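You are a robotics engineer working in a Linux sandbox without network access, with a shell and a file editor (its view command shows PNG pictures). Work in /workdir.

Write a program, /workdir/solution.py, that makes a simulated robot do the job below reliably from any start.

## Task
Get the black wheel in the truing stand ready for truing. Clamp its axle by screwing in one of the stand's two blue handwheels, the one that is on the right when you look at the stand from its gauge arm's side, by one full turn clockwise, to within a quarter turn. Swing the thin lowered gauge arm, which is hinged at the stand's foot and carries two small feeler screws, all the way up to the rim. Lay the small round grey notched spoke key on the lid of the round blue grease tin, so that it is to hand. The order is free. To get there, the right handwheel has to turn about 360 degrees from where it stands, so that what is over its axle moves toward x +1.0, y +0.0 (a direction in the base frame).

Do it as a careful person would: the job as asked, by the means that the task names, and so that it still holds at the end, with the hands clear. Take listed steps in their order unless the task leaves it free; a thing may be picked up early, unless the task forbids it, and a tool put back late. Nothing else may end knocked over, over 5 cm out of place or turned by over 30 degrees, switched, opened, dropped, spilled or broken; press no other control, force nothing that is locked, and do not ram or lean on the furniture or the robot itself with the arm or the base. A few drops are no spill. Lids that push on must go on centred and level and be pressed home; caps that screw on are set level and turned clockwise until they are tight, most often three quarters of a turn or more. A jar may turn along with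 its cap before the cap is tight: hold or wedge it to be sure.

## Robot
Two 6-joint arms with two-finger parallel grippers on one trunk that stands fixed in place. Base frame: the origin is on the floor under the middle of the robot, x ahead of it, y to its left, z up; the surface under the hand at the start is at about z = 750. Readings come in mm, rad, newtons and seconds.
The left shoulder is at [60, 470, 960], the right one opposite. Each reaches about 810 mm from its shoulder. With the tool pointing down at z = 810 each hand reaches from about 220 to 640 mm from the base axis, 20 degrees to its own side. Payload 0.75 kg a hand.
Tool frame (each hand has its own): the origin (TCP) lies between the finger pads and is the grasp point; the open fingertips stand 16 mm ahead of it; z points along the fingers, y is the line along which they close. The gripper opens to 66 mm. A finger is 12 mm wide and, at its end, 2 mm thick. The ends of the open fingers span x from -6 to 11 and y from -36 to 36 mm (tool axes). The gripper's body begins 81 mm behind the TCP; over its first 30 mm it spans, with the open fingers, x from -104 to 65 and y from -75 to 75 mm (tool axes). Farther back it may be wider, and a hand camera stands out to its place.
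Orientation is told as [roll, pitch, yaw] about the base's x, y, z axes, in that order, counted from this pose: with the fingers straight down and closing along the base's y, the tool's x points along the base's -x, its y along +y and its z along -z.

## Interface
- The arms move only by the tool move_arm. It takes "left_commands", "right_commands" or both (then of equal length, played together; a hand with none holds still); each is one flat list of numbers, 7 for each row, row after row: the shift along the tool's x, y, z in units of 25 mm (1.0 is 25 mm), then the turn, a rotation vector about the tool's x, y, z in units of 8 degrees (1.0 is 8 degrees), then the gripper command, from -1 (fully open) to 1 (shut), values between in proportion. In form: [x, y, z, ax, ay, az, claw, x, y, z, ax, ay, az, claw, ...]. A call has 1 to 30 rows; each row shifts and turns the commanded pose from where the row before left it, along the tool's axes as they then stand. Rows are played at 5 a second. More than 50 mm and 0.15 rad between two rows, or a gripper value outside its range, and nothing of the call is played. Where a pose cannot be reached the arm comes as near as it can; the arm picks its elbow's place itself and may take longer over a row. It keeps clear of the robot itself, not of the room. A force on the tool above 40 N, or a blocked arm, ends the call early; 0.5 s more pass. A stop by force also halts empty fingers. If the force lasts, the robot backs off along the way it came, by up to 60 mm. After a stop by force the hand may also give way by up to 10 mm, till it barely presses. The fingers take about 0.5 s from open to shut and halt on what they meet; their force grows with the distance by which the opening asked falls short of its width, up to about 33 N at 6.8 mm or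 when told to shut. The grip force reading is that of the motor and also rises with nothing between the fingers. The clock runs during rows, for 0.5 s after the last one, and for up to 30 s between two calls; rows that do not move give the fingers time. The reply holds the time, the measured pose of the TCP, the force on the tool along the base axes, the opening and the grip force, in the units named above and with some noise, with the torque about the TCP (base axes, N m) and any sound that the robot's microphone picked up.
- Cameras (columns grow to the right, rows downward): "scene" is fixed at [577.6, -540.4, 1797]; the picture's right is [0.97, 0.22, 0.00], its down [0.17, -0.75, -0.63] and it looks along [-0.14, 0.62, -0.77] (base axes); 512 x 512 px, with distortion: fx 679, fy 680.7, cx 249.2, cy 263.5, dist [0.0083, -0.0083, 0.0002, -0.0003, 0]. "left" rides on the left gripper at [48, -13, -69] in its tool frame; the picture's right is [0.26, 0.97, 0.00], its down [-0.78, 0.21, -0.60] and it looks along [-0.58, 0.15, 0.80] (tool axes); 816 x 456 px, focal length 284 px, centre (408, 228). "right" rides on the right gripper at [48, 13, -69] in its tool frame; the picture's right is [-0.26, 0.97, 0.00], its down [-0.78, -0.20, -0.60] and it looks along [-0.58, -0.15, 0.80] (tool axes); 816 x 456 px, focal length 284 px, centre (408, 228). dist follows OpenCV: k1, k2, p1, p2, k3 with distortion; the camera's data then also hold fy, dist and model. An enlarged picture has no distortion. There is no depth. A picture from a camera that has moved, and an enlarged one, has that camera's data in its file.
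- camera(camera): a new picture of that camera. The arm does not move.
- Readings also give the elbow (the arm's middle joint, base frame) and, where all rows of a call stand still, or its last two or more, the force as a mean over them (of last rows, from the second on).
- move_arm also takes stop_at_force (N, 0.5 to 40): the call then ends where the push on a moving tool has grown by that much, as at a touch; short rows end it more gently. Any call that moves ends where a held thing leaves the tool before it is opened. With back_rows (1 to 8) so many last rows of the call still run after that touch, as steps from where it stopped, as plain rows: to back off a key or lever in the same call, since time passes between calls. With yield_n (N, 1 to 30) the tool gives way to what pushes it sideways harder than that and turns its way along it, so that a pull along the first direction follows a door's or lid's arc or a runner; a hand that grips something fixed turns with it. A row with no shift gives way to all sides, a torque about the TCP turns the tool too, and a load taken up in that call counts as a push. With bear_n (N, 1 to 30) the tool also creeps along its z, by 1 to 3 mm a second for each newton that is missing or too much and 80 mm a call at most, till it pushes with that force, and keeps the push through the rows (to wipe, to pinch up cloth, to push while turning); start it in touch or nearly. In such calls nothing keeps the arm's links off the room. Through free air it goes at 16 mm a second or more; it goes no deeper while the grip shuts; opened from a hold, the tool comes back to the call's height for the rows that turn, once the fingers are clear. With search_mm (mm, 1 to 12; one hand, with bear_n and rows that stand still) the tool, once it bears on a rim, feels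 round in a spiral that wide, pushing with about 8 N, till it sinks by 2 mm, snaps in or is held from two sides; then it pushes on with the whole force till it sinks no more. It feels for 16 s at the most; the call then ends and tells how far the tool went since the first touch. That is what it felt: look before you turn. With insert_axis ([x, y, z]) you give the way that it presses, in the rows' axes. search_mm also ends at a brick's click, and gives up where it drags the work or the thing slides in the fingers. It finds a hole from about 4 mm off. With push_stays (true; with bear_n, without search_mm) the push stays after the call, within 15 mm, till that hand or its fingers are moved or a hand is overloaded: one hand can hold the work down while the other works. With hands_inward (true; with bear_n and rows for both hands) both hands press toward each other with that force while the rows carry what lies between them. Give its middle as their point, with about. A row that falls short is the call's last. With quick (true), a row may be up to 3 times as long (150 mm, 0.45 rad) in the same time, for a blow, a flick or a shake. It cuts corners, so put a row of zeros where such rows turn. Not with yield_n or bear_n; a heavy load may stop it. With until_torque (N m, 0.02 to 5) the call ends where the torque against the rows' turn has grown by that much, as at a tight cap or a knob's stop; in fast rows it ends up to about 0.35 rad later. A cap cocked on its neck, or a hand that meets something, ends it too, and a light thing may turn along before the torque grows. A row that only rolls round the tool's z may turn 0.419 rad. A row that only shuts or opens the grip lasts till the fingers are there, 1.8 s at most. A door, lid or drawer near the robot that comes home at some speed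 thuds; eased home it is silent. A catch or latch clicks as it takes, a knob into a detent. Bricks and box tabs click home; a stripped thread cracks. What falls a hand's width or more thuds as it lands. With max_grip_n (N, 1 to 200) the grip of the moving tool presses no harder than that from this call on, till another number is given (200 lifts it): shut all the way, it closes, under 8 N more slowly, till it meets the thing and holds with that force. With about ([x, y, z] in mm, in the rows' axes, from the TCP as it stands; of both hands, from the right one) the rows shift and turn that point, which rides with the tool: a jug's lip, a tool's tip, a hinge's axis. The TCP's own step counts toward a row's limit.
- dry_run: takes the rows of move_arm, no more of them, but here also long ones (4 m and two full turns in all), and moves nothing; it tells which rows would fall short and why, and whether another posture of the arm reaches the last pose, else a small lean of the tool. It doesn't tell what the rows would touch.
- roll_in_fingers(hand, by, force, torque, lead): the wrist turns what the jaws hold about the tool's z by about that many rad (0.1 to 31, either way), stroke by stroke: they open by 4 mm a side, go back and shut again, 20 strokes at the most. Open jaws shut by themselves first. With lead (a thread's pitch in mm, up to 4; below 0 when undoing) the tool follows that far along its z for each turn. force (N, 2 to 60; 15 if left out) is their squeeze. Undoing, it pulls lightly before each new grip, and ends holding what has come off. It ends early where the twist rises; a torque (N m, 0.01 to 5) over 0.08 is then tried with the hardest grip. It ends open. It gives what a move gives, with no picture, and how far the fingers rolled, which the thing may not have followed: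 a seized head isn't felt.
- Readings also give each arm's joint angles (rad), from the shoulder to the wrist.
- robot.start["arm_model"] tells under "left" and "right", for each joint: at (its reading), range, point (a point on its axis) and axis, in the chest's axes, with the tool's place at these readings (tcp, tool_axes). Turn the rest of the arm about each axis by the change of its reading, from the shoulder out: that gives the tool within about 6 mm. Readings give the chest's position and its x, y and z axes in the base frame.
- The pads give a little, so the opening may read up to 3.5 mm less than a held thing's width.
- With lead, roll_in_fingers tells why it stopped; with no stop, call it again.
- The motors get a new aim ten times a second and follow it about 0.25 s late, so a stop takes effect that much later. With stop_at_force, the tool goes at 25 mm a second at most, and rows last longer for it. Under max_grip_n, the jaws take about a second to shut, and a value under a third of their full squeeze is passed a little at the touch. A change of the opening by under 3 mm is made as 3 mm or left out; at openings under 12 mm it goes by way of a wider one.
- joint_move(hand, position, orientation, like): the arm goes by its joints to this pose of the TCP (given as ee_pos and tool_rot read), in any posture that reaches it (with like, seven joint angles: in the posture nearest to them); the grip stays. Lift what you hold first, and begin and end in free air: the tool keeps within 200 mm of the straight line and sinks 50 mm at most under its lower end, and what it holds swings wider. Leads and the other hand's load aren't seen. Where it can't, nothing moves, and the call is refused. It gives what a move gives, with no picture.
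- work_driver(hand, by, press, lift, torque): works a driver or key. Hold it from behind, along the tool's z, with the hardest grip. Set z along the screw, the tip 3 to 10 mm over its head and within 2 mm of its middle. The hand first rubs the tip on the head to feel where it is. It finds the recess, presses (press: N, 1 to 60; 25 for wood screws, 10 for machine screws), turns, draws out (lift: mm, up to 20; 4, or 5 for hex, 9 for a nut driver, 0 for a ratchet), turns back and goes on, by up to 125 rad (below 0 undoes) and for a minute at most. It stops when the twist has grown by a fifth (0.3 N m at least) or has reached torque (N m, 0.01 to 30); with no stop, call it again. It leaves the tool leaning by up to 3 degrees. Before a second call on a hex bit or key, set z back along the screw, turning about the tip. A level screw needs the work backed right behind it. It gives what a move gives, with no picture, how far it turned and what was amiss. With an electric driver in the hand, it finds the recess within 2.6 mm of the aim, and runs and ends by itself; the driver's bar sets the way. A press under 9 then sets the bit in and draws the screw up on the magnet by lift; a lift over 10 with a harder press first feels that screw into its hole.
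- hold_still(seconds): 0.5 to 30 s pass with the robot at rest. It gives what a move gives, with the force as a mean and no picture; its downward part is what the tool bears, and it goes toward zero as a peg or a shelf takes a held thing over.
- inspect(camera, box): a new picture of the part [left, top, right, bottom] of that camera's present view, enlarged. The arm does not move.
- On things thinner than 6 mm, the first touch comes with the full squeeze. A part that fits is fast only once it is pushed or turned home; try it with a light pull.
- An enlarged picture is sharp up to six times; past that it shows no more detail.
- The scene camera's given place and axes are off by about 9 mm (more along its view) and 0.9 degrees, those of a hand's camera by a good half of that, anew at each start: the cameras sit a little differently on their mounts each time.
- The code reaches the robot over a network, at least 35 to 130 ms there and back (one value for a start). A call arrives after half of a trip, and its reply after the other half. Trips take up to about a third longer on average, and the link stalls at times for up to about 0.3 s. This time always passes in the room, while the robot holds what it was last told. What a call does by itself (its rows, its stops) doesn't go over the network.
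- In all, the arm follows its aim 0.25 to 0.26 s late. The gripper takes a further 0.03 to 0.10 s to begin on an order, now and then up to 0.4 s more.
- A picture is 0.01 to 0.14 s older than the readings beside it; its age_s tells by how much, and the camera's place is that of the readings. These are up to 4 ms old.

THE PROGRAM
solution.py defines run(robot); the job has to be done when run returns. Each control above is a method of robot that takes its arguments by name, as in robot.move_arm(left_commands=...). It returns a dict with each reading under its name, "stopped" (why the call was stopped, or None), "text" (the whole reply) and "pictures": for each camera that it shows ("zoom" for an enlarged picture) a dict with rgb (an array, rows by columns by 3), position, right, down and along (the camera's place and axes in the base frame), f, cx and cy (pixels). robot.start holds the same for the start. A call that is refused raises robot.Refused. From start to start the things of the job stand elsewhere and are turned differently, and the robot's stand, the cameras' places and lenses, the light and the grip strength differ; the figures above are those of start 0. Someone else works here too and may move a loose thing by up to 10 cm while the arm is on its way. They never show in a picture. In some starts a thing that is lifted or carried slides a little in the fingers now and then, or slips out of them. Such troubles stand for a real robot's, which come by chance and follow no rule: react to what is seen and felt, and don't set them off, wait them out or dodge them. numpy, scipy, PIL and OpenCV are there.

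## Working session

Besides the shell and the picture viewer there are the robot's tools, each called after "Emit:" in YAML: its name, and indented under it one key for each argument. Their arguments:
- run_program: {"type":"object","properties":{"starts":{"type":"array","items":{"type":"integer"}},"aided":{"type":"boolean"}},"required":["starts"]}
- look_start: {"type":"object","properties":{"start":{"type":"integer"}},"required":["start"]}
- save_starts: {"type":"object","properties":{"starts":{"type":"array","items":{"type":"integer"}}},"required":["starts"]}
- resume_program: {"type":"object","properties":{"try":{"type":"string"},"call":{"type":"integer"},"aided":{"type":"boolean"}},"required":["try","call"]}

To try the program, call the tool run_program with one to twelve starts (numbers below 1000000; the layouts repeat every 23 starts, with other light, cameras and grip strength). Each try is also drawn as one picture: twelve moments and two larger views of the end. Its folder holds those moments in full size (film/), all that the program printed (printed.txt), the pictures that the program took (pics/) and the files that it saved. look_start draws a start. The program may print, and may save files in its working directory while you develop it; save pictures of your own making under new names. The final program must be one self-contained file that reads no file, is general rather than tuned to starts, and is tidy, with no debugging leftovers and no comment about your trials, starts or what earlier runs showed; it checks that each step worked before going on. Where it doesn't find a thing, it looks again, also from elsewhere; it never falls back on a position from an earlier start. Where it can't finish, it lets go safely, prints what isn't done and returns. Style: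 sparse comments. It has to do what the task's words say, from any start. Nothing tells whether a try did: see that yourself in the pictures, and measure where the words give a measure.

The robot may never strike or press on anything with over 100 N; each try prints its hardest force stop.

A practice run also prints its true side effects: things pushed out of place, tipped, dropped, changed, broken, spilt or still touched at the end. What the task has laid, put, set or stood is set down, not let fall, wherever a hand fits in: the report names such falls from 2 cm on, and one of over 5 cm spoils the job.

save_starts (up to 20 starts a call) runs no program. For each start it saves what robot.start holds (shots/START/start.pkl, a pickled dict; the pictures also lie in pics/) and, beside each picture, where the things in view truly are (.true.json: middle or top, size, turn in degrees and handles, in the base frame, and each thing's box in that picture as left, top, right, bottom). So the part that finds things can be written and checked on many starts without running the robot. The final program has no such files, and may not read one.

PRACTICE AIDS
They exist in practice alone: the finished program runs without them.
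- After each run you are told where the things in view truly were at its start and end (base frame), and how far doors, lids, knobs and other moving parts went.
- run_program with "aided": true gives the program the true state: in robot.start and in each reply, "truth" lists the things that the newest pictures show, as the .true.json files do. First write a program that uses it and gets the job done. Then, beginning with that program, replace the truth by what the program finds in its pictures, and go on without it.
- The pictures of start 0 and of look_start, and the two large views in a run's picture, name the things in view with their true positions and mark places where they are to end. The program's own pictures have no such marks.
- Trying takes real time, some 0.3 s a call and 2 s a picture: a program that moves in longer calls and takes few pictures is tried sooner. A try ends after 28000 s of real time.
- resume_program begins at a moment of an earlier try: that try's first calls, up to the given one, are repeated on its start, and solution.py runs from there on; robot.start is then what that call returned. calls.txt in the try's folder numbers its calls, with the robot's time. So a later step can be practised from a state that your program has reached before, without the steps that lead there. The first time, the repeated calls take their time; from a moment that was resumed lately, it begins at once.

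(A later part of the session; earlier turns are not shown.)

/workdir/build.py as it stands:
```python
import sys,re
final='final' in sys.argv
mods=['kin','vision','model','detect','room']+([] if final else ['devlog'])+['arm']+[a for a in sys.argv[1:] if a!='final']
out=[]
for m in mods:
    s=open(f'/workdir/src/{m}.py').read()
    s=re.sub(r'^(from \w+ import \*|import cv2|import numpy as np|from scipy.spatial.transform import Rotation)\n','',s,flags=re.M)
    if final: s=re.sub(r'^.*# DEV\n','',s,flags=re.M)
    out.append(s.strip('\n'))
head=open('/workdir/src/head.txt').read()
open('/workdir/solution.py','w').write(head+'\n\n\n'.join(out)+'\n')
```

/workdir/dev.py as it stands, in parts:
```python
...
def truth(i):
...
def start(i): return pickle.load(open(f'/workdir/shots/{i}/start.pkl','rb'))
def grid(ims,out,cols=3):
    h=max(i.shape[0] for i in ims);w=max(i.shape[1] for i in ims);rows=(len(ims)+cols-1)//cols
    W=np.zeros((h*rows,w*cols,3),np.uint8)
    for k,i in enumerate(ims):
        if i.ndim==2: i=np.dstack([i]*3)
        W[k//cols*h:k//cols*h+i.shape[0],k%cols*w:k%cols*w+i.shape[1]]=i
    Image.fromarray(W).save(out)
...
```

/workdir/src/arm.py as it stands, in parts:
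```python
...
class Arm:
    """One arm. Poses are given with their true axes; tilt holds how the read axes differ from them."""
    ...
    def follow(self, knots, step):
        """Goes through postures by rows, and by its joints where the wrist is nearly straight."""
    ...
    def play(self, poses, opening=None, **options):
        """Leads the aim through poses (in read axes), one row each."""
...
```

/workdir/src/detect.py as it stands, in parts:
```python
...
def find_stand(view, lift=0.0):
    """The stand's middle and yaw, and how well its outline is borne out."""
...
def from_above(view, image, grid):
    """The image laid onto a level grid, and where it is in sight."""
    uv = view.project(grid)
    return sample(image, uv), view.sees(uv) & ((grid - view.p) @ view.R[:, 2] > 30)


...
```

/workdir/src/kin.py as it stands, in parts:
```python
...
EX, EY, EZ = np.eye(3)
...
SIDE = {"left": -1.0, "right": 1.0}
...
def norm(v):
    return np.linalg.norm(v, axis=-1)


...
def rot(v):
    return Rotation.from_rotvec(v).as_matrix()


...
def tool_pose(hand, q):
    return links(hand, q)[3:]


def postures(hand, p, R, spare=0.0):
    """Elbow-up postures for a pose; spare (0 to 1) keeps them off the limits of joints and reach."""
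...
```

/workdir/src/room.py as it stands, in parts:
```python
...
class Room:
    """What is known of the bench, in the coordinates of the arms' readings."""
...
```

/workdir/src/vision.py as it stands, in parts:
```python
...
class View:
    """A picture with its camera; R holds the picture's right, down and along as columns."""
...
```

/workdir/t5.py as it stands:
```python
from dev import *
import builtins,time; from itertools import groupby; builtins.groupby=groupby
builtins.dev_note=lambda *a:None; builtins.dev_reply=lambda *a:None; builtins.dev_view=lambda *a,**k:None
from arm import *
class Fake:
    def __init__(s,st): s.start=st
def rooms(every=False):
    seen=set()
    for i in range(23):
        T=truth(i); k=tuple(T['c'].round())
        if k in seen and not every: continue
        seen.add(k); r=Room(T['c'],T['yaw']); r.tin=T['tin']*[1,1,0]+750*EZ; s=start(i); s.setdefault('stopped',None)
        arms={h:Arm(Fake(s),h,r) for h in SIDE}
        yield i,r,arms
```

View /workdir/pics/m.png

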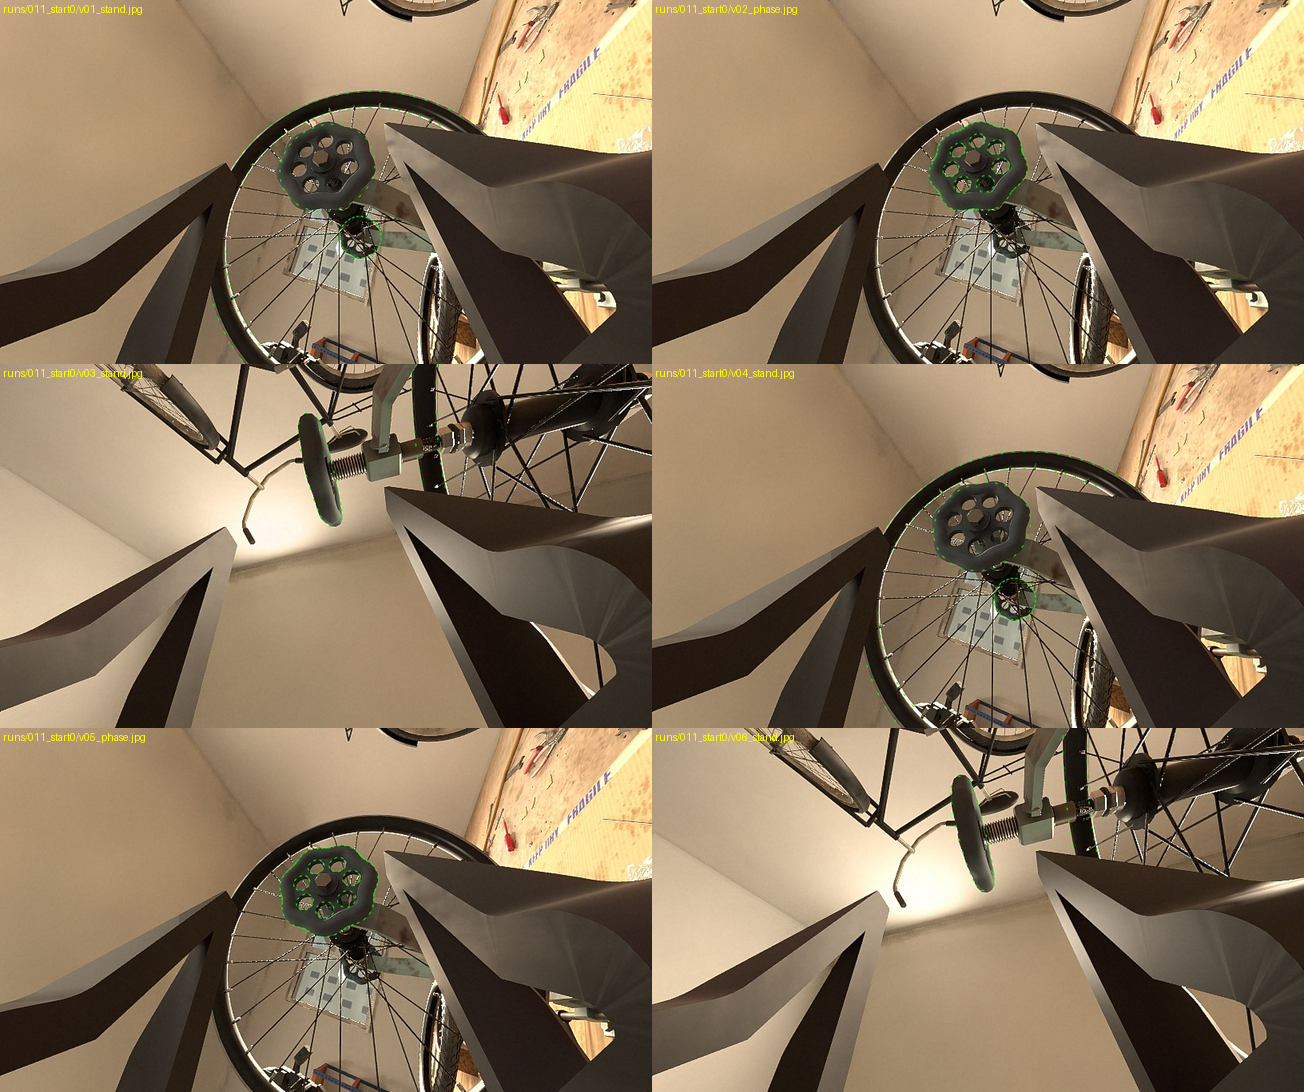

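View /workdir/runs/011_start0/film.png

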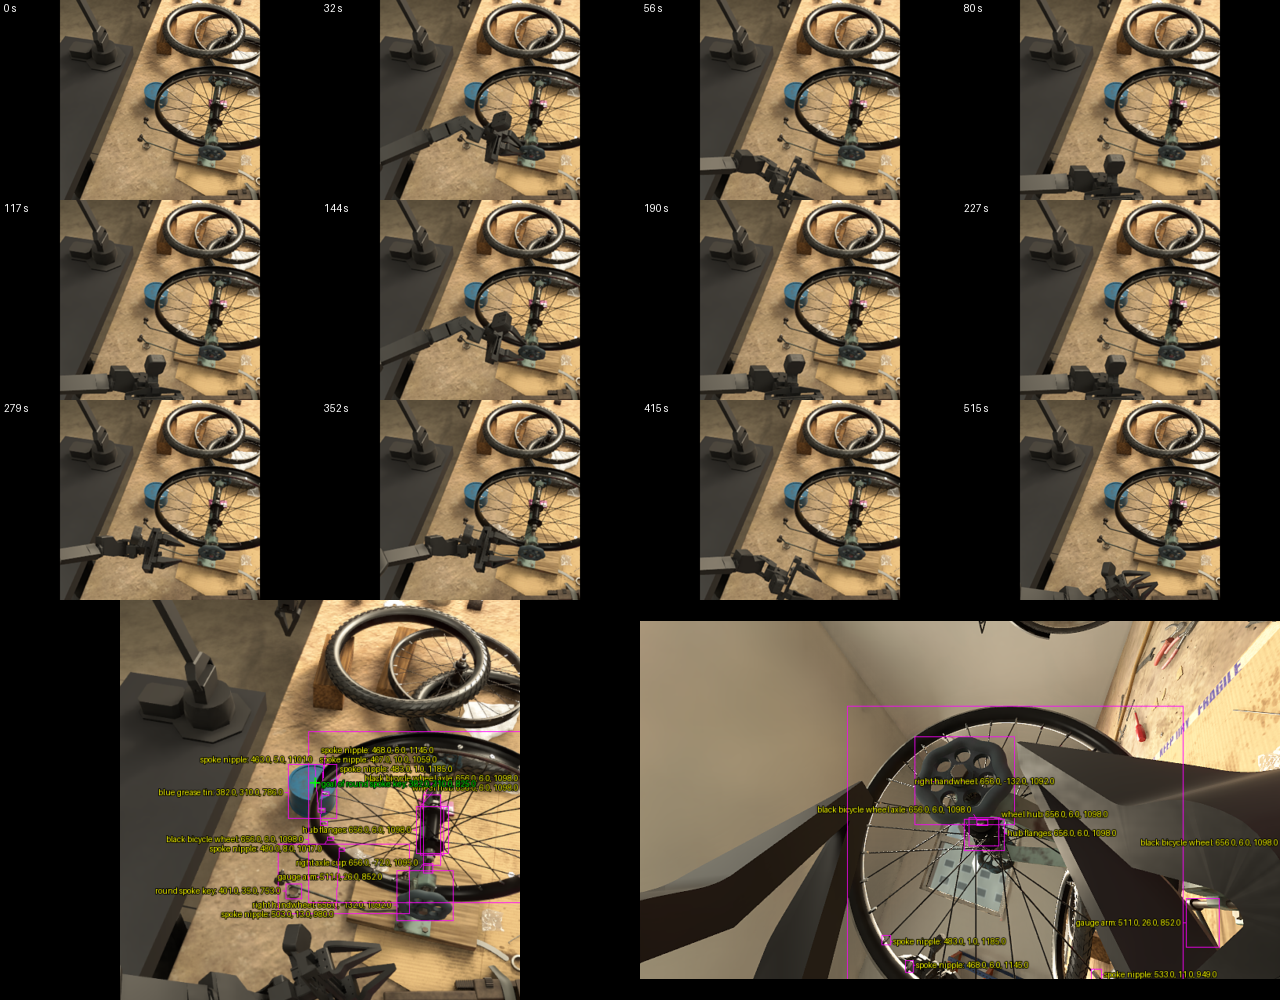

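```bash
cd /workdir; ls runs/011_start0/pics | head; cat runs/011_start0/pics/*true.json 2>/dev/null | head -30; python3 -c "
import json;print(json.dumps(json.load(open('shots/0/pics/000_scene.true.json')))[:1500])"
```

```text
000_left.json
000_left.png
000_right.json
000_right.png
000_scene.json
000_scene.png
006_right.json
006_right.png
010_right.json
010_right.png
{"time_s": 0.0, "things": [{"name": "right handwheel", "centre": [656.0, -133.0, 1092.0], "handles": [[656.0, -136.0, 1092.0]], "moves": "turns", "axis": [0.0, 1.0, 0.05], "pivot": [656.0, -70.0, 1095.0], "now": -360.0, "shut_open": [2160.0, -3240.0], "box": [354, 365, 425, 411]}, {"name": "gauge arm", "centre": [512.0, 26.0, 856.0], "handles": [[411.0, 51.0, 888.0]], "moves": "turns", "axis": [0.0, -1.0, -0.05], "pivot": [638.0, 36.0, 840.0], "now": 30.2, "shut_open": [0.0, 32.0], "box": [203, 309, 369, 400]}, {"name": "round spoke key", "centre": [401.0, 35.0, 753.0], "size": [35.0, 35.0, 7.0], "yaw": -174.0, "tilt": 0, "foot_top_z": [750.0, 757.0], "box": [212, 364, 232, 382]}, {"name": "blue grease tin", "centre": [382.0, 310.0, 786.0], "size": [120.0, 120.0, 72.0], "yaw": 16.0, "tilt": 0, "foot_top_z": [750.0, 822.0], "box": [215, 210, 277, 279]}]}
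```

```bash
cd /workdir && cat > src/exp2.py <<'E'
from stand import *


def run(robot):
    for i in range(12):
        r = robot.hold_still(seconds=30)
        if i % 3 == 2:
            t = robot.camera(camera="scene")["truth"]
            t = t["things"] if isinstance(t, dict) and "things" in t else t
            print(r["time_s"], str(t)[:900] if i == 2 else "")
E
python3 build.py stand exp2
```

```text
(no output)
```

Emit:
run_program:
  starts: [0]
  aided: true

```text
start 0: the program ran to its end; ended at 367 s after 16 calls; force stops 0; side effects: none; picture: runs/012_start0/film.png
truly, at the start (base frame, mm): right handwheel middle [656.0, -133.0, 1092.0], turned to -360.0 degrees (shut 2160.0, open -3240.0); gauge arm middle [512.0, 26.0, 856.0], turned to 30.2 degrees (shut 0.0, open 32.0); round spoke key middle [401.0, 35.0, 753.0], turned -174.0 degrees; blue grease tin middle [382.0, 310.0, 786.0], turned 16.0 degrees
truly, at the end (base frame, mm): right handwheel middle [656.0, -133.0, 1092.0], turned to -360.0 degrees (shut 2160.0, open -3240.0); gauge arm middle [512.0, 26.0, 856.0], turned to 30.2 degrees (shut 0.0, open 32.0); round spoke key middle [401.0, 35.0, 753.0], turned -174.0 degrees; blue grease tin middle [382.0, 310.0, 786.0], turned 16.0 degrees
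truly, parts that move: right handwheel turns from 2160 (shut) to -3240 (open) degrees: -360 at the start, -360 to -360 on the way, -360 at the end; gauge arm turns from 0 (shut) to 32 (open) degrees: 30.2 at the start, 30.2 to 30.2 on the way, 30.2 at the end
91.7 [{'name': 'right handwheel', 'centre': [656.0, -133.0, 1092.0], 'handles': [[656.0, -136.0, 1092.0]], 'moves': 'turns', 'axis': [0.0, 1.0, 0.05], 'pivot': [656.0, -70.0, 1095.0], 'now': -360.0, 'shut_open': [2160.0, -3240.0]}, {'name': 'gauge arm', 'centre': [512.0, 26.0, 856.0], 'handles': [[411.0, 51.0, 888.0]], 'moves': 'turns', 'axis': [0.0, -1.0, -0.05], 'pivot': [638.0, 36.0, 840.0], 'now': 30.2, 'shut_open': [0.0, 32.0]}, {'name': 'round spoke key', 'centre': [401.0, 35.0, 753.0], 'size': [35.0, 35.0, 7.0], 'yaw': -174.0, 'tilt': 0, 'foot_top_z': [750.0, 757.0]}, {'name': 'blue grease tin', 'centre': [382.0, 310.0, 786.0], 'size': [120.0, 120.0, 72.0], 'yaw': 16.0, 'tilt': 0, 'foot_top_z': [750.0, 822.0]}]
183.6 
275.4 
367.3
```

```bash
cd /workdir
cat > src/exp2.py <<'E'
from stand import *


def run(robot):
    import pickle
    middle, yaw, support = find_stand(View(robot.start["pictures"]["scene"]))
    room = Room(middle, yaw)
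    arms = {hand: Arm(robot, hand, room) for hand in SIDE}
    rng = np.random.default_rng(1)
    log = []
    for hand, centres in (("right", [[0.0, -0.2, 1.5, 0, 1.3, 0], [-0.1, 0.5, 1.5, 0.2, 0.9, 0]]), ("left", [[0.0, 0.1, 1.6, 0.3, 1.3, 0]])):
        arm = arms[hand]
        for c in centres:
            q = np.array(c, float)
            arm.follow([q], 28)
            log.append((hand, arm.aim, arm.q, arm.force))
            for k in range(9):
                step = rng.choice([-1, 1], 6) * rng.uniform(0.05, 0.12, 6) * (0.3 if k % 3 == 2 else 1)
                step = np.where(np.abs(q + step - c) > 0.15, -step, step)
                arm.play([tool_pose(hand, x) for x in np.linspace(q, q + step, 6)[1:]])
                q = q + step
                log.append((hand, arm.aim, arm.q, arm.force))
    pickle.dump(log, open("lag.pkl", "wb"))
E
python3 build.py stand exp2
```

```text
(no output)
```

Emit:
run_program:
  starts: [0,7,10,30]
  aided: true

```text
start 0: the program ran to its end; ended at 55 s after 30 calls; force stops 0; side effects: none; picture: runs/013_start0/film.png
truly, at the start (base frame, mm): right handwheel middle [656.0, -133.0, 1092.0], turned to -360.0 degrees (shut 2160.0, open -3240.0); gauge arm middle [512.0, 26.0, 856.0], turned to 30.2 degrees (shut 0.0, open 32.0); round spoke key middle [401.0, 35.0, 753.0], turned -174.0 degrees; blue grease tin middle [382.0, 310.0, 786.0], turned 16.0 degrees
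truly, at the end (base frame, mm): right handwheel middle [656.0, -133.0, 1092.0], turned to -360.0 degrees (shut 2160.0, open -3240.0); gauge arm middle [512.0, 26.0, 856.0], turned to 30.2 degrees (shut 0.0, open 32.0); round spoke key middle [401.0, 35.0, 753.0], turned -174.0 degrees; blue grease tin middle [382.0, 310.0, 786.0], turned 16.0 degrees; spoke nipple middle [615.0, -393.0, 805.0], turned to 0.0 degrees (shut 720.0, open -900.0); spoke nipple middle [658.0, -387.0, 810.0], turned to 0.0 degrees (shut 720.0, open -900.0); spare bronze wheel middle [661.0, -580.0, 825.0], turned -89.0 degrees; hub flanges middle [661.0, -580.0, 825.0], turned to -0.2 degrees (shut 0.0, open 4.0); wheel hub middle [661.0, -580.0, 825.0], turned to -0.2 degrees (shut 0.0, open 4.0); spare bronze wheel axle middle [661.0, -580.0, 825.0], turned to 95.7 degrees (shut 0.0, open 360.0); spoke nipple middle [701.0, -392.0, 809.0], turned to 0.0 degrees (shut 720.0, open -900.0); pink mudguard middle [736.0, -451.0, 796.0], turned -91.0 degrees; spoke nipple middle [779.0, -427.0, 815.0], turned to -270.0 degrees (shut 720.0, open -900.0); spoke nipple middle [810.0, -457.0, 822.0], turned to 0.0 degrees (shut 720.0, open -900.0); wrapped pink chain guard middle [748.0, -324.0, 814.0], turned -119.0 degrees; spoke nipple middle [834.0, -494.0, 823.0], turned to -300.0 degrees (shut 720.0, open -900.0)
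truly, parts that move: right handwheel turns from 2160 (shut) to -3240 (open) degrees: -360 at the start, -360 to -360 on the way, -360 at the end; gauge arm turns from 0 (shut) to 32 (open) degrees: 30.2 at the start, 30.2 to 30.2 on the way, 30.2 at the end; hub flanges turns from 0 (shut) to 4 (open) degrees: -0.2 at the start, -0.3 to -0.2 on the way, -0.2 at the end; wheel hub turns from 0 (shut) to 4 (open) degrees: -0.2 at the start, -0.2 to -0.2 on the way, -0.2 at the end; spare bronze wheel axle turns from 0 (shut) to 360 (open) degrees: 0.1 at the start, 0.1 to 96 on the way, 95.7 at the end; right axle cup slides from 12 (shut) to -18 (open) mm: -2 at the start, -2 to -2 on the way, -2 at the end; left handwheel turns from 540 (shut) to -5400 (open) degrees: 0 at the start, 0 to 0 on the way, 0 at the end; left feeler screw turns from 2160 (shut) to -1440 (open) degrees: 0 at the start, 0 to 0 on the way, 0 at the end

start 7: the program ran to its end; ended at 55 s after 30 calls; force stops 0; side effects: chain guard was pushed out of place; pink mudguard was pushed out of place; picture: runs/013_start7/film.png
truly, at the start (base frame, mm): right handwheel middle [656.0, -83.0, 1092.0], turned to -360.0 degrees (shut 2160.0, open -3240.0); gauge arm middle [512.0, 76.0, 856.0], turned to 30.2 degrees (shut 0.0, open 32.0); round spoke key middle [302.0, 87.0, 753.0], turned 87.0 degrees; blue grease tin middle [406.0, 292.0, 786.0], turned 127.0 degrees; left feeler screw middle [395.0, 113.0, 914.0], turned to 0.0 degrees (shut 2160.0, open -1440.0); left handwheel middle [656.0, 210.0, 1106.0], turned to 0.0 degrees (shut 540.0, open -5400.0)
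truly, at the end (base frame, mm): right handwheel middle [656.0, -83.0, 1092.0], turned to -360.0 degrees (shut 2160.0, open -3240.0); gauge arm middle [512.0, 76.0, 856.0], turned to 30.2 degrees (shut 0.0, open 32.0); round spoke key middle [302.0, 87.0, 753.0], turned 87.0 degrees; blue grease tin middle [406.0, 292.0, 786.0], turned 127.0 degrees; spare bronze wheel middle [676.0, -519.0, 825.0], turned -64.0 degrees; hub flanges middle [676.0, -519.0, 825.0], turned to -0.3 degrees (shut 0.0, open 4.0); spare bronze wheel axle middle [676.0, -519.0, 825.0], turned to 8.2 degrees (shut 0.0, open 360.0); wheel hub middle [676.0, -519.0, 825.0], turned to -0.2 degrees (shut 0.0, open 4.0); spoke nipple middle [631.0, -331.0, 825.0], turned to 0.0 degrees (shut 720.0, open -900.0); spoke nipple middle [674.0, -326.0, 828.0], turned to 0.0 degrees (shut 720.0, open -900.0); spoke nipple middle [717.0, -330.0, 826.0], turned to -270.0 degrees (shut 720.0, open -900.0); pink mudguard middle [739.0, -405.0, 784.0], turned -86.0 degrees; spoke nipple middle [826.0, -397.0, 829.0], turned to 0.0 degrees (shut 720.0, open -900.0); spoke nipple middle [634.0, -708.0, 821.0], turned to -0.0 degrees (shut 720.0, open -900.0); short timber offcut middle [555.0, -690.0, 778.0], turned -32.0 degrees; spoke nipple middle [677.0, -713.0, 825.0], turned to -0.0 degrees (shut 720.0, open -900.0)
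truly, parts that move: right handwheel turns from 2160 (shut) to -3240 (open) degrees: -360 at the start, -360 to -360 on the way, -360 at the end; gauge arm turns from 0 (shut) to 32 (open) degrees: 30.2 at the start, 30.2 to 30.2 on the way, 30.2 at the end; left feeler screw turns from 2160 (shut) to -1440 (open) degrees: 0 at the start, 0 to 0 on the way, 0 at the end; left handwheel turns from 540 (shut) to -5400 (open) degrees: 0 at the start, 0 to 0 on the way, 0 at the end; hub flanges turns from 0 (shut) to 4 (open) degrees: -0.2 at the start, -0.3 to -0.2 on the way, -0.3 at the end; spare bronze wheel axle turns from 0 (shut) to 360 (open) degrees: 0.1 at the start, 0.1 to 9.9 on the way, 8.2 at the end; wheel hub turns from 0 (shut) to 4 (open) degrees: -0.2 at the start, -0.2 to -0.2 on the way, -0.2 at the end; left axle cup slides from 3 (shut) to -30 (open) mm: 0 at the start, 0 to 0 on the way, 0 at the end

start 10: the program ran to its end; ended at 55 s after 30 calls; force stops 0; side effects: none; picture: runs/013_start10/film.png
truly, at the start (base frame, mm): right handwheel middle [706.0, -183.0, 1092.0], turned to -360.0 degrees (shut 2160.0, open -3240.0); gauge arm middle [562.0, -24.0, 856.0], turned to 30.2 degrees (shut 0.0, open 32.0); round spoke key middle [414.0, 40.0, 753.0], turned -25.0 degrees; blue grease tin middle [458.0, 164.0, 786.0], turned -119.0 degrees
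truly, at the end (base frame, mm): right handwheel middle [706.0, -183.0, 1092.0], turned to -360.0 degrees (shut 2160.0, open -3240.0); gauge arm middle [562.0, -24.0, 856.0], turned to 30.2 degrees (shut 0.0, open 32.0); round spoke key middle [414.0, 40.0, 753.0], turned -25.0 degrees; blue grease tin middle [458.0, 164.0, 786.0], turned -119.0 degrees; spoke nipple middle [587.0, -469.0, 809.0], turned to 0.0 degrees (shut 720.0, open -900.0); spoke nipple middle [625.0, -447.0, 805.0], turned to 0.0 degrees (shut 720.0, open -900.0); spoke nipple middle [666.0, -434.0, 809.0], turned to 0.0 degrees (shut 720.0, open -900.0); spoke nipple middle [710.0, -431.0, 807.0], turned to 0.0 degrees (shut 720.0, open -900.0); spoke nipple middle [752.0, -437.0, 813.0], turned to 0.0 degrees (shut 720.0, open -900.0); spare bronze wheel middle [702.0, -624.0, 825.0], turned -79.0 degrees; hub flanges middle [702.0, -624.0, 825.0], turned to -0.2 degrees (shut 0.0, open 4.0); wheel hub middle [702.0, -624.0, 825.0], turned to -0.2 degrees (shut 0.0, open 4.0); spare bronze wheel axle middle [702.0, -624.0, 825.0], turned to 1.4 degrees (shut 0.0, open 360.0); thick cardboard core middle [649.0, -310.0, 787.0], turned -90.0 degrees; pink mudguard middle [785.0, -501.0, 797.0], turned -91.0 degrees; black seat pin middle [738.0, -338.0, 760.0], turned 136.0 degrees
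truly, parts that move: right handwheel turns from 2160 (shut) to -3240 (open) degrees: -360 at the start, -360 to -360 on the way, -360 at the end; gauge arm turns from 0 (shut) to 32 (open) degrees: 30.2 at the start, 30.2 to 30.2 on the way, 30.2 at the end; right axle cup slides from 12 (shut) to -18 (open) mm: -2 at the start, -2 to -2 on the way, -2 at the end; hub flanges turns from 0 (shut) to 4 (open) degrees: -0.2 at the start, -0.3 to -0.2 on the way, -0.2 at the end; wheel hub turns from 0 (shut) to 4 (open) degrees: -0.2 at the start, -0.2 to -0.2 on the way, -0.2 at the end; spare bronze wheel axle turns from 0 (shut) to 360 (open) degrees: 0.1 at the start, 0.1 to 1.4 on the way, 1.4 at the end; left handwheel turns from 540 (shut) to -5400 (open) degrees: 0 at the start, 0 to 0 on the way, 0 at the end; left feeler screw turns from 2160 (shut) to -1440 (open) degrees: 0 at the start, 0 to 0 on the way, 0 at the end

start 30: the program ran to its end; ended at 57 s after 30 calls; force stops 0; side effects: chain guard was pushed out of place; pink mudguard was pushed out of place; picture: runs/013_start30/film.png
truly, at the start (base frame, mm): right handwheel middle [656.0, -83.0, 1092.0], turned to -360.0 degrees (shut 2160.0, open -3240.0); gauge arm middle [512.0, 76.0, 856.0], turned to 30.2 degrees (shut 0.0, open 32.0); round spoke key middle [302.0, 87.0, 753.0], turned 87.0 degrees; blue grease tin middle [406.0, 292.0, 786.0], turned 127.0 degrees; left feeler screw middle [395.0, 113.0, 914.0], turned to 0.0 degrees (shut 2160.0, open -1440.0); left handwheel middle [656.0, 210.0, 1106.0], turned to 0.0 degrees (shut 540.0, open -5400.0)
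truly, at the end (base frame, mm): right handwheel middle [656.0, -83.0, 1092.0], turned to -360.0 degrees (shut 2160.0, open -3240.0); gauge arm middle [512.0, 76.0, 856.0], turned to 30.2 degrees (shut 0.0, open 32.0); round spoke key middle [302.0, 87.0, 753.0], turned 87.0 degrees; blue grease tin middle [406.0, 292.0, 786.0], turned 127.0 degrees; spare bronze wheel middle [674.0, -518.0, 825.0], turned -61.0 degrees; spare bronze wheel axle middle [674.0, -518.0, 825.0], turned to 19.8 degrees (shut 0.0, open 360.0); wheel hub middle [674.0, -518.0, 825.0], turned to -0.2 degrees (shut 0.0, open 4.0); hub flanges middle [674.0, -518.0, 825.0], turned to -0.3 degrees (shut 0.0, open 4.0); spoke nipple middle [621.0, -332.0, 825.0], turned to 0.0 degrees (shut 720.0, open -900.0); spoke nipple middle [663.0, -325.0, 828.0], turned to 0.0 degrees (shut 720.0, open -900.0); spoke nipple middle [707.0, -328.0, 826.0], turned to -270.0 degrees (shut 720.0, open -900.0); pink mudguard middle [739.0, -404.0, 786.0], turned -87.0 degrees; spoke nipple middle [818.0, -390.0, 829.0], turned to 0.0 degrees (shut 720.0, open -900.0); spoke nipple middle [600.0, -697.0, 824.0], turned to -0.0 degrees (shut 720.0, open -900.0); spoke nipple middle [641.0, -709.0, 821.0], turned to -0.0 degrees (shut 720.0, open -900.0); short timber offcut middle [555.0, -690.0, 778.0], turned -32.0 degrees
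truly, parts that move: right handwheel turns from 2160 (shut) to -3240 (open) degrees: -360 at the start, -360 to -360 on the way, -360 at the end; gauge arm turns from 0 (shut) to 32 (open) degrees: 30.2 at the start, 30.2 to 30.2 on the way, 30.2 at the end; left feeler screw turns from 2160 (shut) to -1440 (open) degrees: 0 at the start, 0 to 0 on the way, 0 at the end; left handwheel turns from 540 (shut) to -5400 (open) degrees: 0 at the start, 0 to 0 on the way, 0 at the end; spare bronze wheel axle turns from 0 (shut) to 360 (open) degrees: 0.1 at the start, -0.1 to 20.4 on the way, 19.8 at the end; wheel hub turns from 0 (shut) to 4 (open) degrees: -0.2 at the start, -0.2 to -0.2 on the way, -0.2 at the end; hub flanges turns from 0 (shut) to 4 (open) degrees: -0.2 at the start, -0.3 to -0.2 on the way, -0.3 at the end; left axle cup slides from 3 (shut) to -30 (open) mm: 0 at the start, 0 to 0 on the way, 0 at the end
```

```bash
cd /workdir; cat > t8.py <<'E'
from t5 import *
np.set_printoptions(precision=0)
for f in sorted(glob.glob('runs/*/lag.pkl')):
    L=pickle.load(open(f,'rb')); print(f); last=None; rows=[]
    for k,(h,aim,q,F) in enumerate(L):
        qa=min(postures(h,*aim),key=lambda a:norm(a-q))
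        if last is not None and k%10:
            rows.append((k//10,q-last,q-qa))
            if f.endswith('start0/lag.pkl'): print(h[0],(q-last)*1000,(q-qa)*1000)
        last=q
    for g in range(3):
        d=np.array([r[1] for r in rows if r[0]==g]); l=np.array([r[2] for r in rows if r[0]==g])*1000
        up=np.array([np.mean(l[d[:,j]>0.01,j]) for j in range(6)]); dn=np.array([np.mean(l[d[:,j]<-0.01,j]) for j in range(6)])
        sd=np.array([np.std(np.r_[l[d[:,j]>0.01,j]-up[j],l[d[:,j]<-0.01,j]-dn[j]]) for j in range(6)])
        print('  ',g,'mid',(up+dn)/2,'band',(dn-up)/2,'sd',sd)
E
python3 t8.py
```

```text
runs/013_start0/lag.pkl
r [-116.   70.   68.  106.  -89.  -89.] [ 3. -6. -9. -2.  6. -3.]
r [ 64. -72. -58. -73.  54.  72.] [-6. 27.  5.  7.  0. -9.]
r [ 25. -24.  14. -40. -14.  36.] [ -2.  29. -17.   2.  16.   1.]
r [  90.  -61.  100. -108. -101.  112.] [  2.  26. -11.  -2.   8.  -1.]
r [ -50.   64.  -93.   89.   61. -106.] [ 7. -5.  6. -4.  1.  1.]
r [10. 33. 11. 35. 23. 26.] [ -1.  -4. -12.  -1.   5.  -4.]
r [-108.  -80.  -68.  -65.  -47.   92.] [ 1. 27.  3.  4.  9. -8.]
r [ -63.   65. -105.  110.   54.  -76.] [ 3. -3.  4. -4.  2.  0.]
r [ 14.  27.  17. -31.  36.  29.] [  1.  -5. -13.  -3.   5.   0.]
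r [-106.  -11.  103.   66.   68.  -81.] [  4.  39. -16.  -2.   5.   0.]
r [ 43.  25. -60. -54. -86. -73.] [-3. -4.  4.  2. 13.  4.]
r [-24.  31.  13.  17. -26.  12.] [  6.  -1. -15.  -3.  13.  -3.]
r [ 51.  58. -79. -87. -61.  79.] [  2. -11.   9.   9.  11.  -1.]
r [ -89.  -53. -113.   65.   79.  -75.] [ 4. 44. -3. -2.  9.  0.]
r [-21. -28.  22. -28. -34.  24.] [ 5. 38. -8.  5.  6. -8.]
r [ 90.  44.  53.  84. -61.  56.] [ -4.  -3. -11.   5.  10. -11.]
r [ 105.  -40.  -53. -124.   75.  -54.] [-3. 44. -3. -1.  7.  6.]
r [ 21.  -2.   9. -30.  18.  30.] [ -1.  19. -14.   1.   2.   0.]
l [-66.  77. 108.  67. 104. 101.] [  6.  -7. -11.  -6.  -4.  -2.]
l [  69.  -51.  -29.   85. -111.  -63.] [-2. 28. 11. -6.  3.  5.]
l [ 34.  -1.   0. -33.  17. -35.] [ -2.  11. -10.  -3.  -1.   3.]
l [-70.  89. -35. -77.  75.  77.] [ 3. -3.  7.  2. -2. -4.]
l [  70.  -68.  -96. -111.  -90.  -80.] [-4. 34.  3.  1. 10.  8.]
l [ -9. -41. -23.  22.  19. -31.] [ 4. 29.  6. -8.  2.  5.]
l [ 85. -62. 105. -50. -84.  55.] [-1. 28. -5.  2.  4.  0.]
l [ -48.   31.   62.   77.  -80. -108.] [ 4. -4. -7. -8.  6.  9.]
l [-32.  31.   0.  17.  12.   7.] [ 5. -7.  9. -9. -5. -1.]
   0 mid [ 1. 11. -4. -1.  6. -2.] band [ 2. 16.  8.  2.  4.  2.] sd [3. 1. 2. 3. 3. 3.]
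   1 mid [ 2. 18. -5.  1.  8. -1.] band [ 3. 23.  7.  2.  3.  3.] sd [2. 3. 4. 3. 3. 4.]
   2 mid [ 1. 12. -0. -3.  2.  2.] band [ 3. 17.  7.  4.  4.  4.] sd [1. 2. 3. 2. 3. 2.]
runs/013_start10/lag.pkl
   0 mid [ 2. 11. -3. -2.  6.  2.] band [ 5. 16.  7.  5.  2.  4.] sd [3. 2. 4. 2. 4. 4.]
   1 mid [ 2. 20. -3.  1.  6.  1.] band [ 4. 22.  7.  2.  5.  2.] sd [1. 2. 3. 3. 3. 4.]
   2 mid [ 1. 12. -2. -3.  4.  2.] band [ 2. 18.  6.  4.  5.  5.] sd [1. 2. 3. 2. 4. 2.]
runs/013_start30/lag.pkl
   0 mid [-0.  6.  1.  1.  4. -3.] band [ 2. 14.  9.  3.  5.  3.] sd [3. 3. 5. 4. 5. 3.]
   1 mid [ 1. 12. -3.  1.  4.  1.] band [ 6. 25.  6.  1.  4.  5.] sd [ 6. 11.  8.  6.  6.  6.]
   2 mid [ 1. 14. -4. -2.  4.  0.] band [ 3. 17.  6.  4.  4.  5.] sd [3. 5. 5. 3. 5. 4.]
runs/013_start7/lag.pkl
   0 mid [ 1.  8. -2. -0.  5.  0.] band [ 3. 14.  7.  2.  2.  3.] sd [2. 2. 2. 2. 1. 3.]
   1 mid [-0. 13. -6. -1.  8. -2.] band [ 6. 27.  5.  2.  4.  4.] sd [ 5. 11.  5.  6.  4.  5.]
   2 mid [-0. 13. -2. -4.  3.  0.] band [ 4. 17.  8.  4.  5.  4.] sd [1. 1. 2. 2. 2. 1.]
```

```bash
cd /workdir
cat > t9.py <<'E'
from t5 import *
ims=[]
for i in [0,2,3,4,5,7,9,10,12,14,16,18]:
    T=truth(i); v=View(start(i)['pictures']['scene'])
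    A=rot(T['yaw']*EZ)
    u,w=np.meshgrid(np.arange(300,-600,-3.),np.arange(750,-750,-3.),indexing='ij')
    g=np.dstack([u,w,0*u])@A.T+T['c']*[1,1,0]+800*EZ
    im,seen=from_above(v,v.rgb,g); im=im*seen[...,None].astype(np.uint8)
    for uu in (0,-200,-400): cv2.line(im,(0,int((300-uu)/3)),(500,int((300-uu)/3)),(0,255,0),1)
    for vv in (400,200,0,-200,-400): cv2.line(im,(int((750-vv)/3),0),(int((750-vv)/3),300),(0,255,0),1)
    cv2.putText(im,str(i),(5,20),0,.7,(255,255,0),2)
    ims.append(im)
grid(ims,'pics/m.png',3)
for i in range(23):
    T=truth(i); A=rot(T['yaw']*EZ); print(i,((T['key']-T['c'])@A)[:2].round(),((T['tin']-T['c'])@A)[:2].round(),end=' | ')
E
python3 t9.py
```

```text
0 [-255.   28.] [-274.  303.] | 1 [-203.    1.] [-341.  214.] | 2 [-218.  132.] [-216.  307.] | 3 [-365.   33.] [-310.  257.] | 4 [-384.  201.] [-222.  246.] | 5 [-221.   87.] [-287.  347.] | 6 [-310.  132.] [-327.  304.] | 7 [-354.   30.] [-250.  235.] | 8 [-384.   19.] [-319.  243.] | 9 [-220.  139.] [-317.  318.] | 10 [-292.   83.] [-248.  207.] | 11 [-420.  170.] [-262.  280.] | 12 [-415.  178.] [-270.  361.] | 13 [-381.   17.] [-261.  271.] | 14 [-344.  -10.] [-280.  319.] | 15 [-224.   36.] [-239.  309.] | 16 [-228.  118.] [-235.  215.] | 17 [-319.  188.] [-205.  268.] | 18 [-307.   44.] [-261.  300.] | 19 [-216.   28.] [-263.  204.] | 20 [-396.  128.] [-260.  302.] | 21 [-354.  156.] [-250.  370.] | 22 [-393.   93.] [-237.  347.] | 
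```

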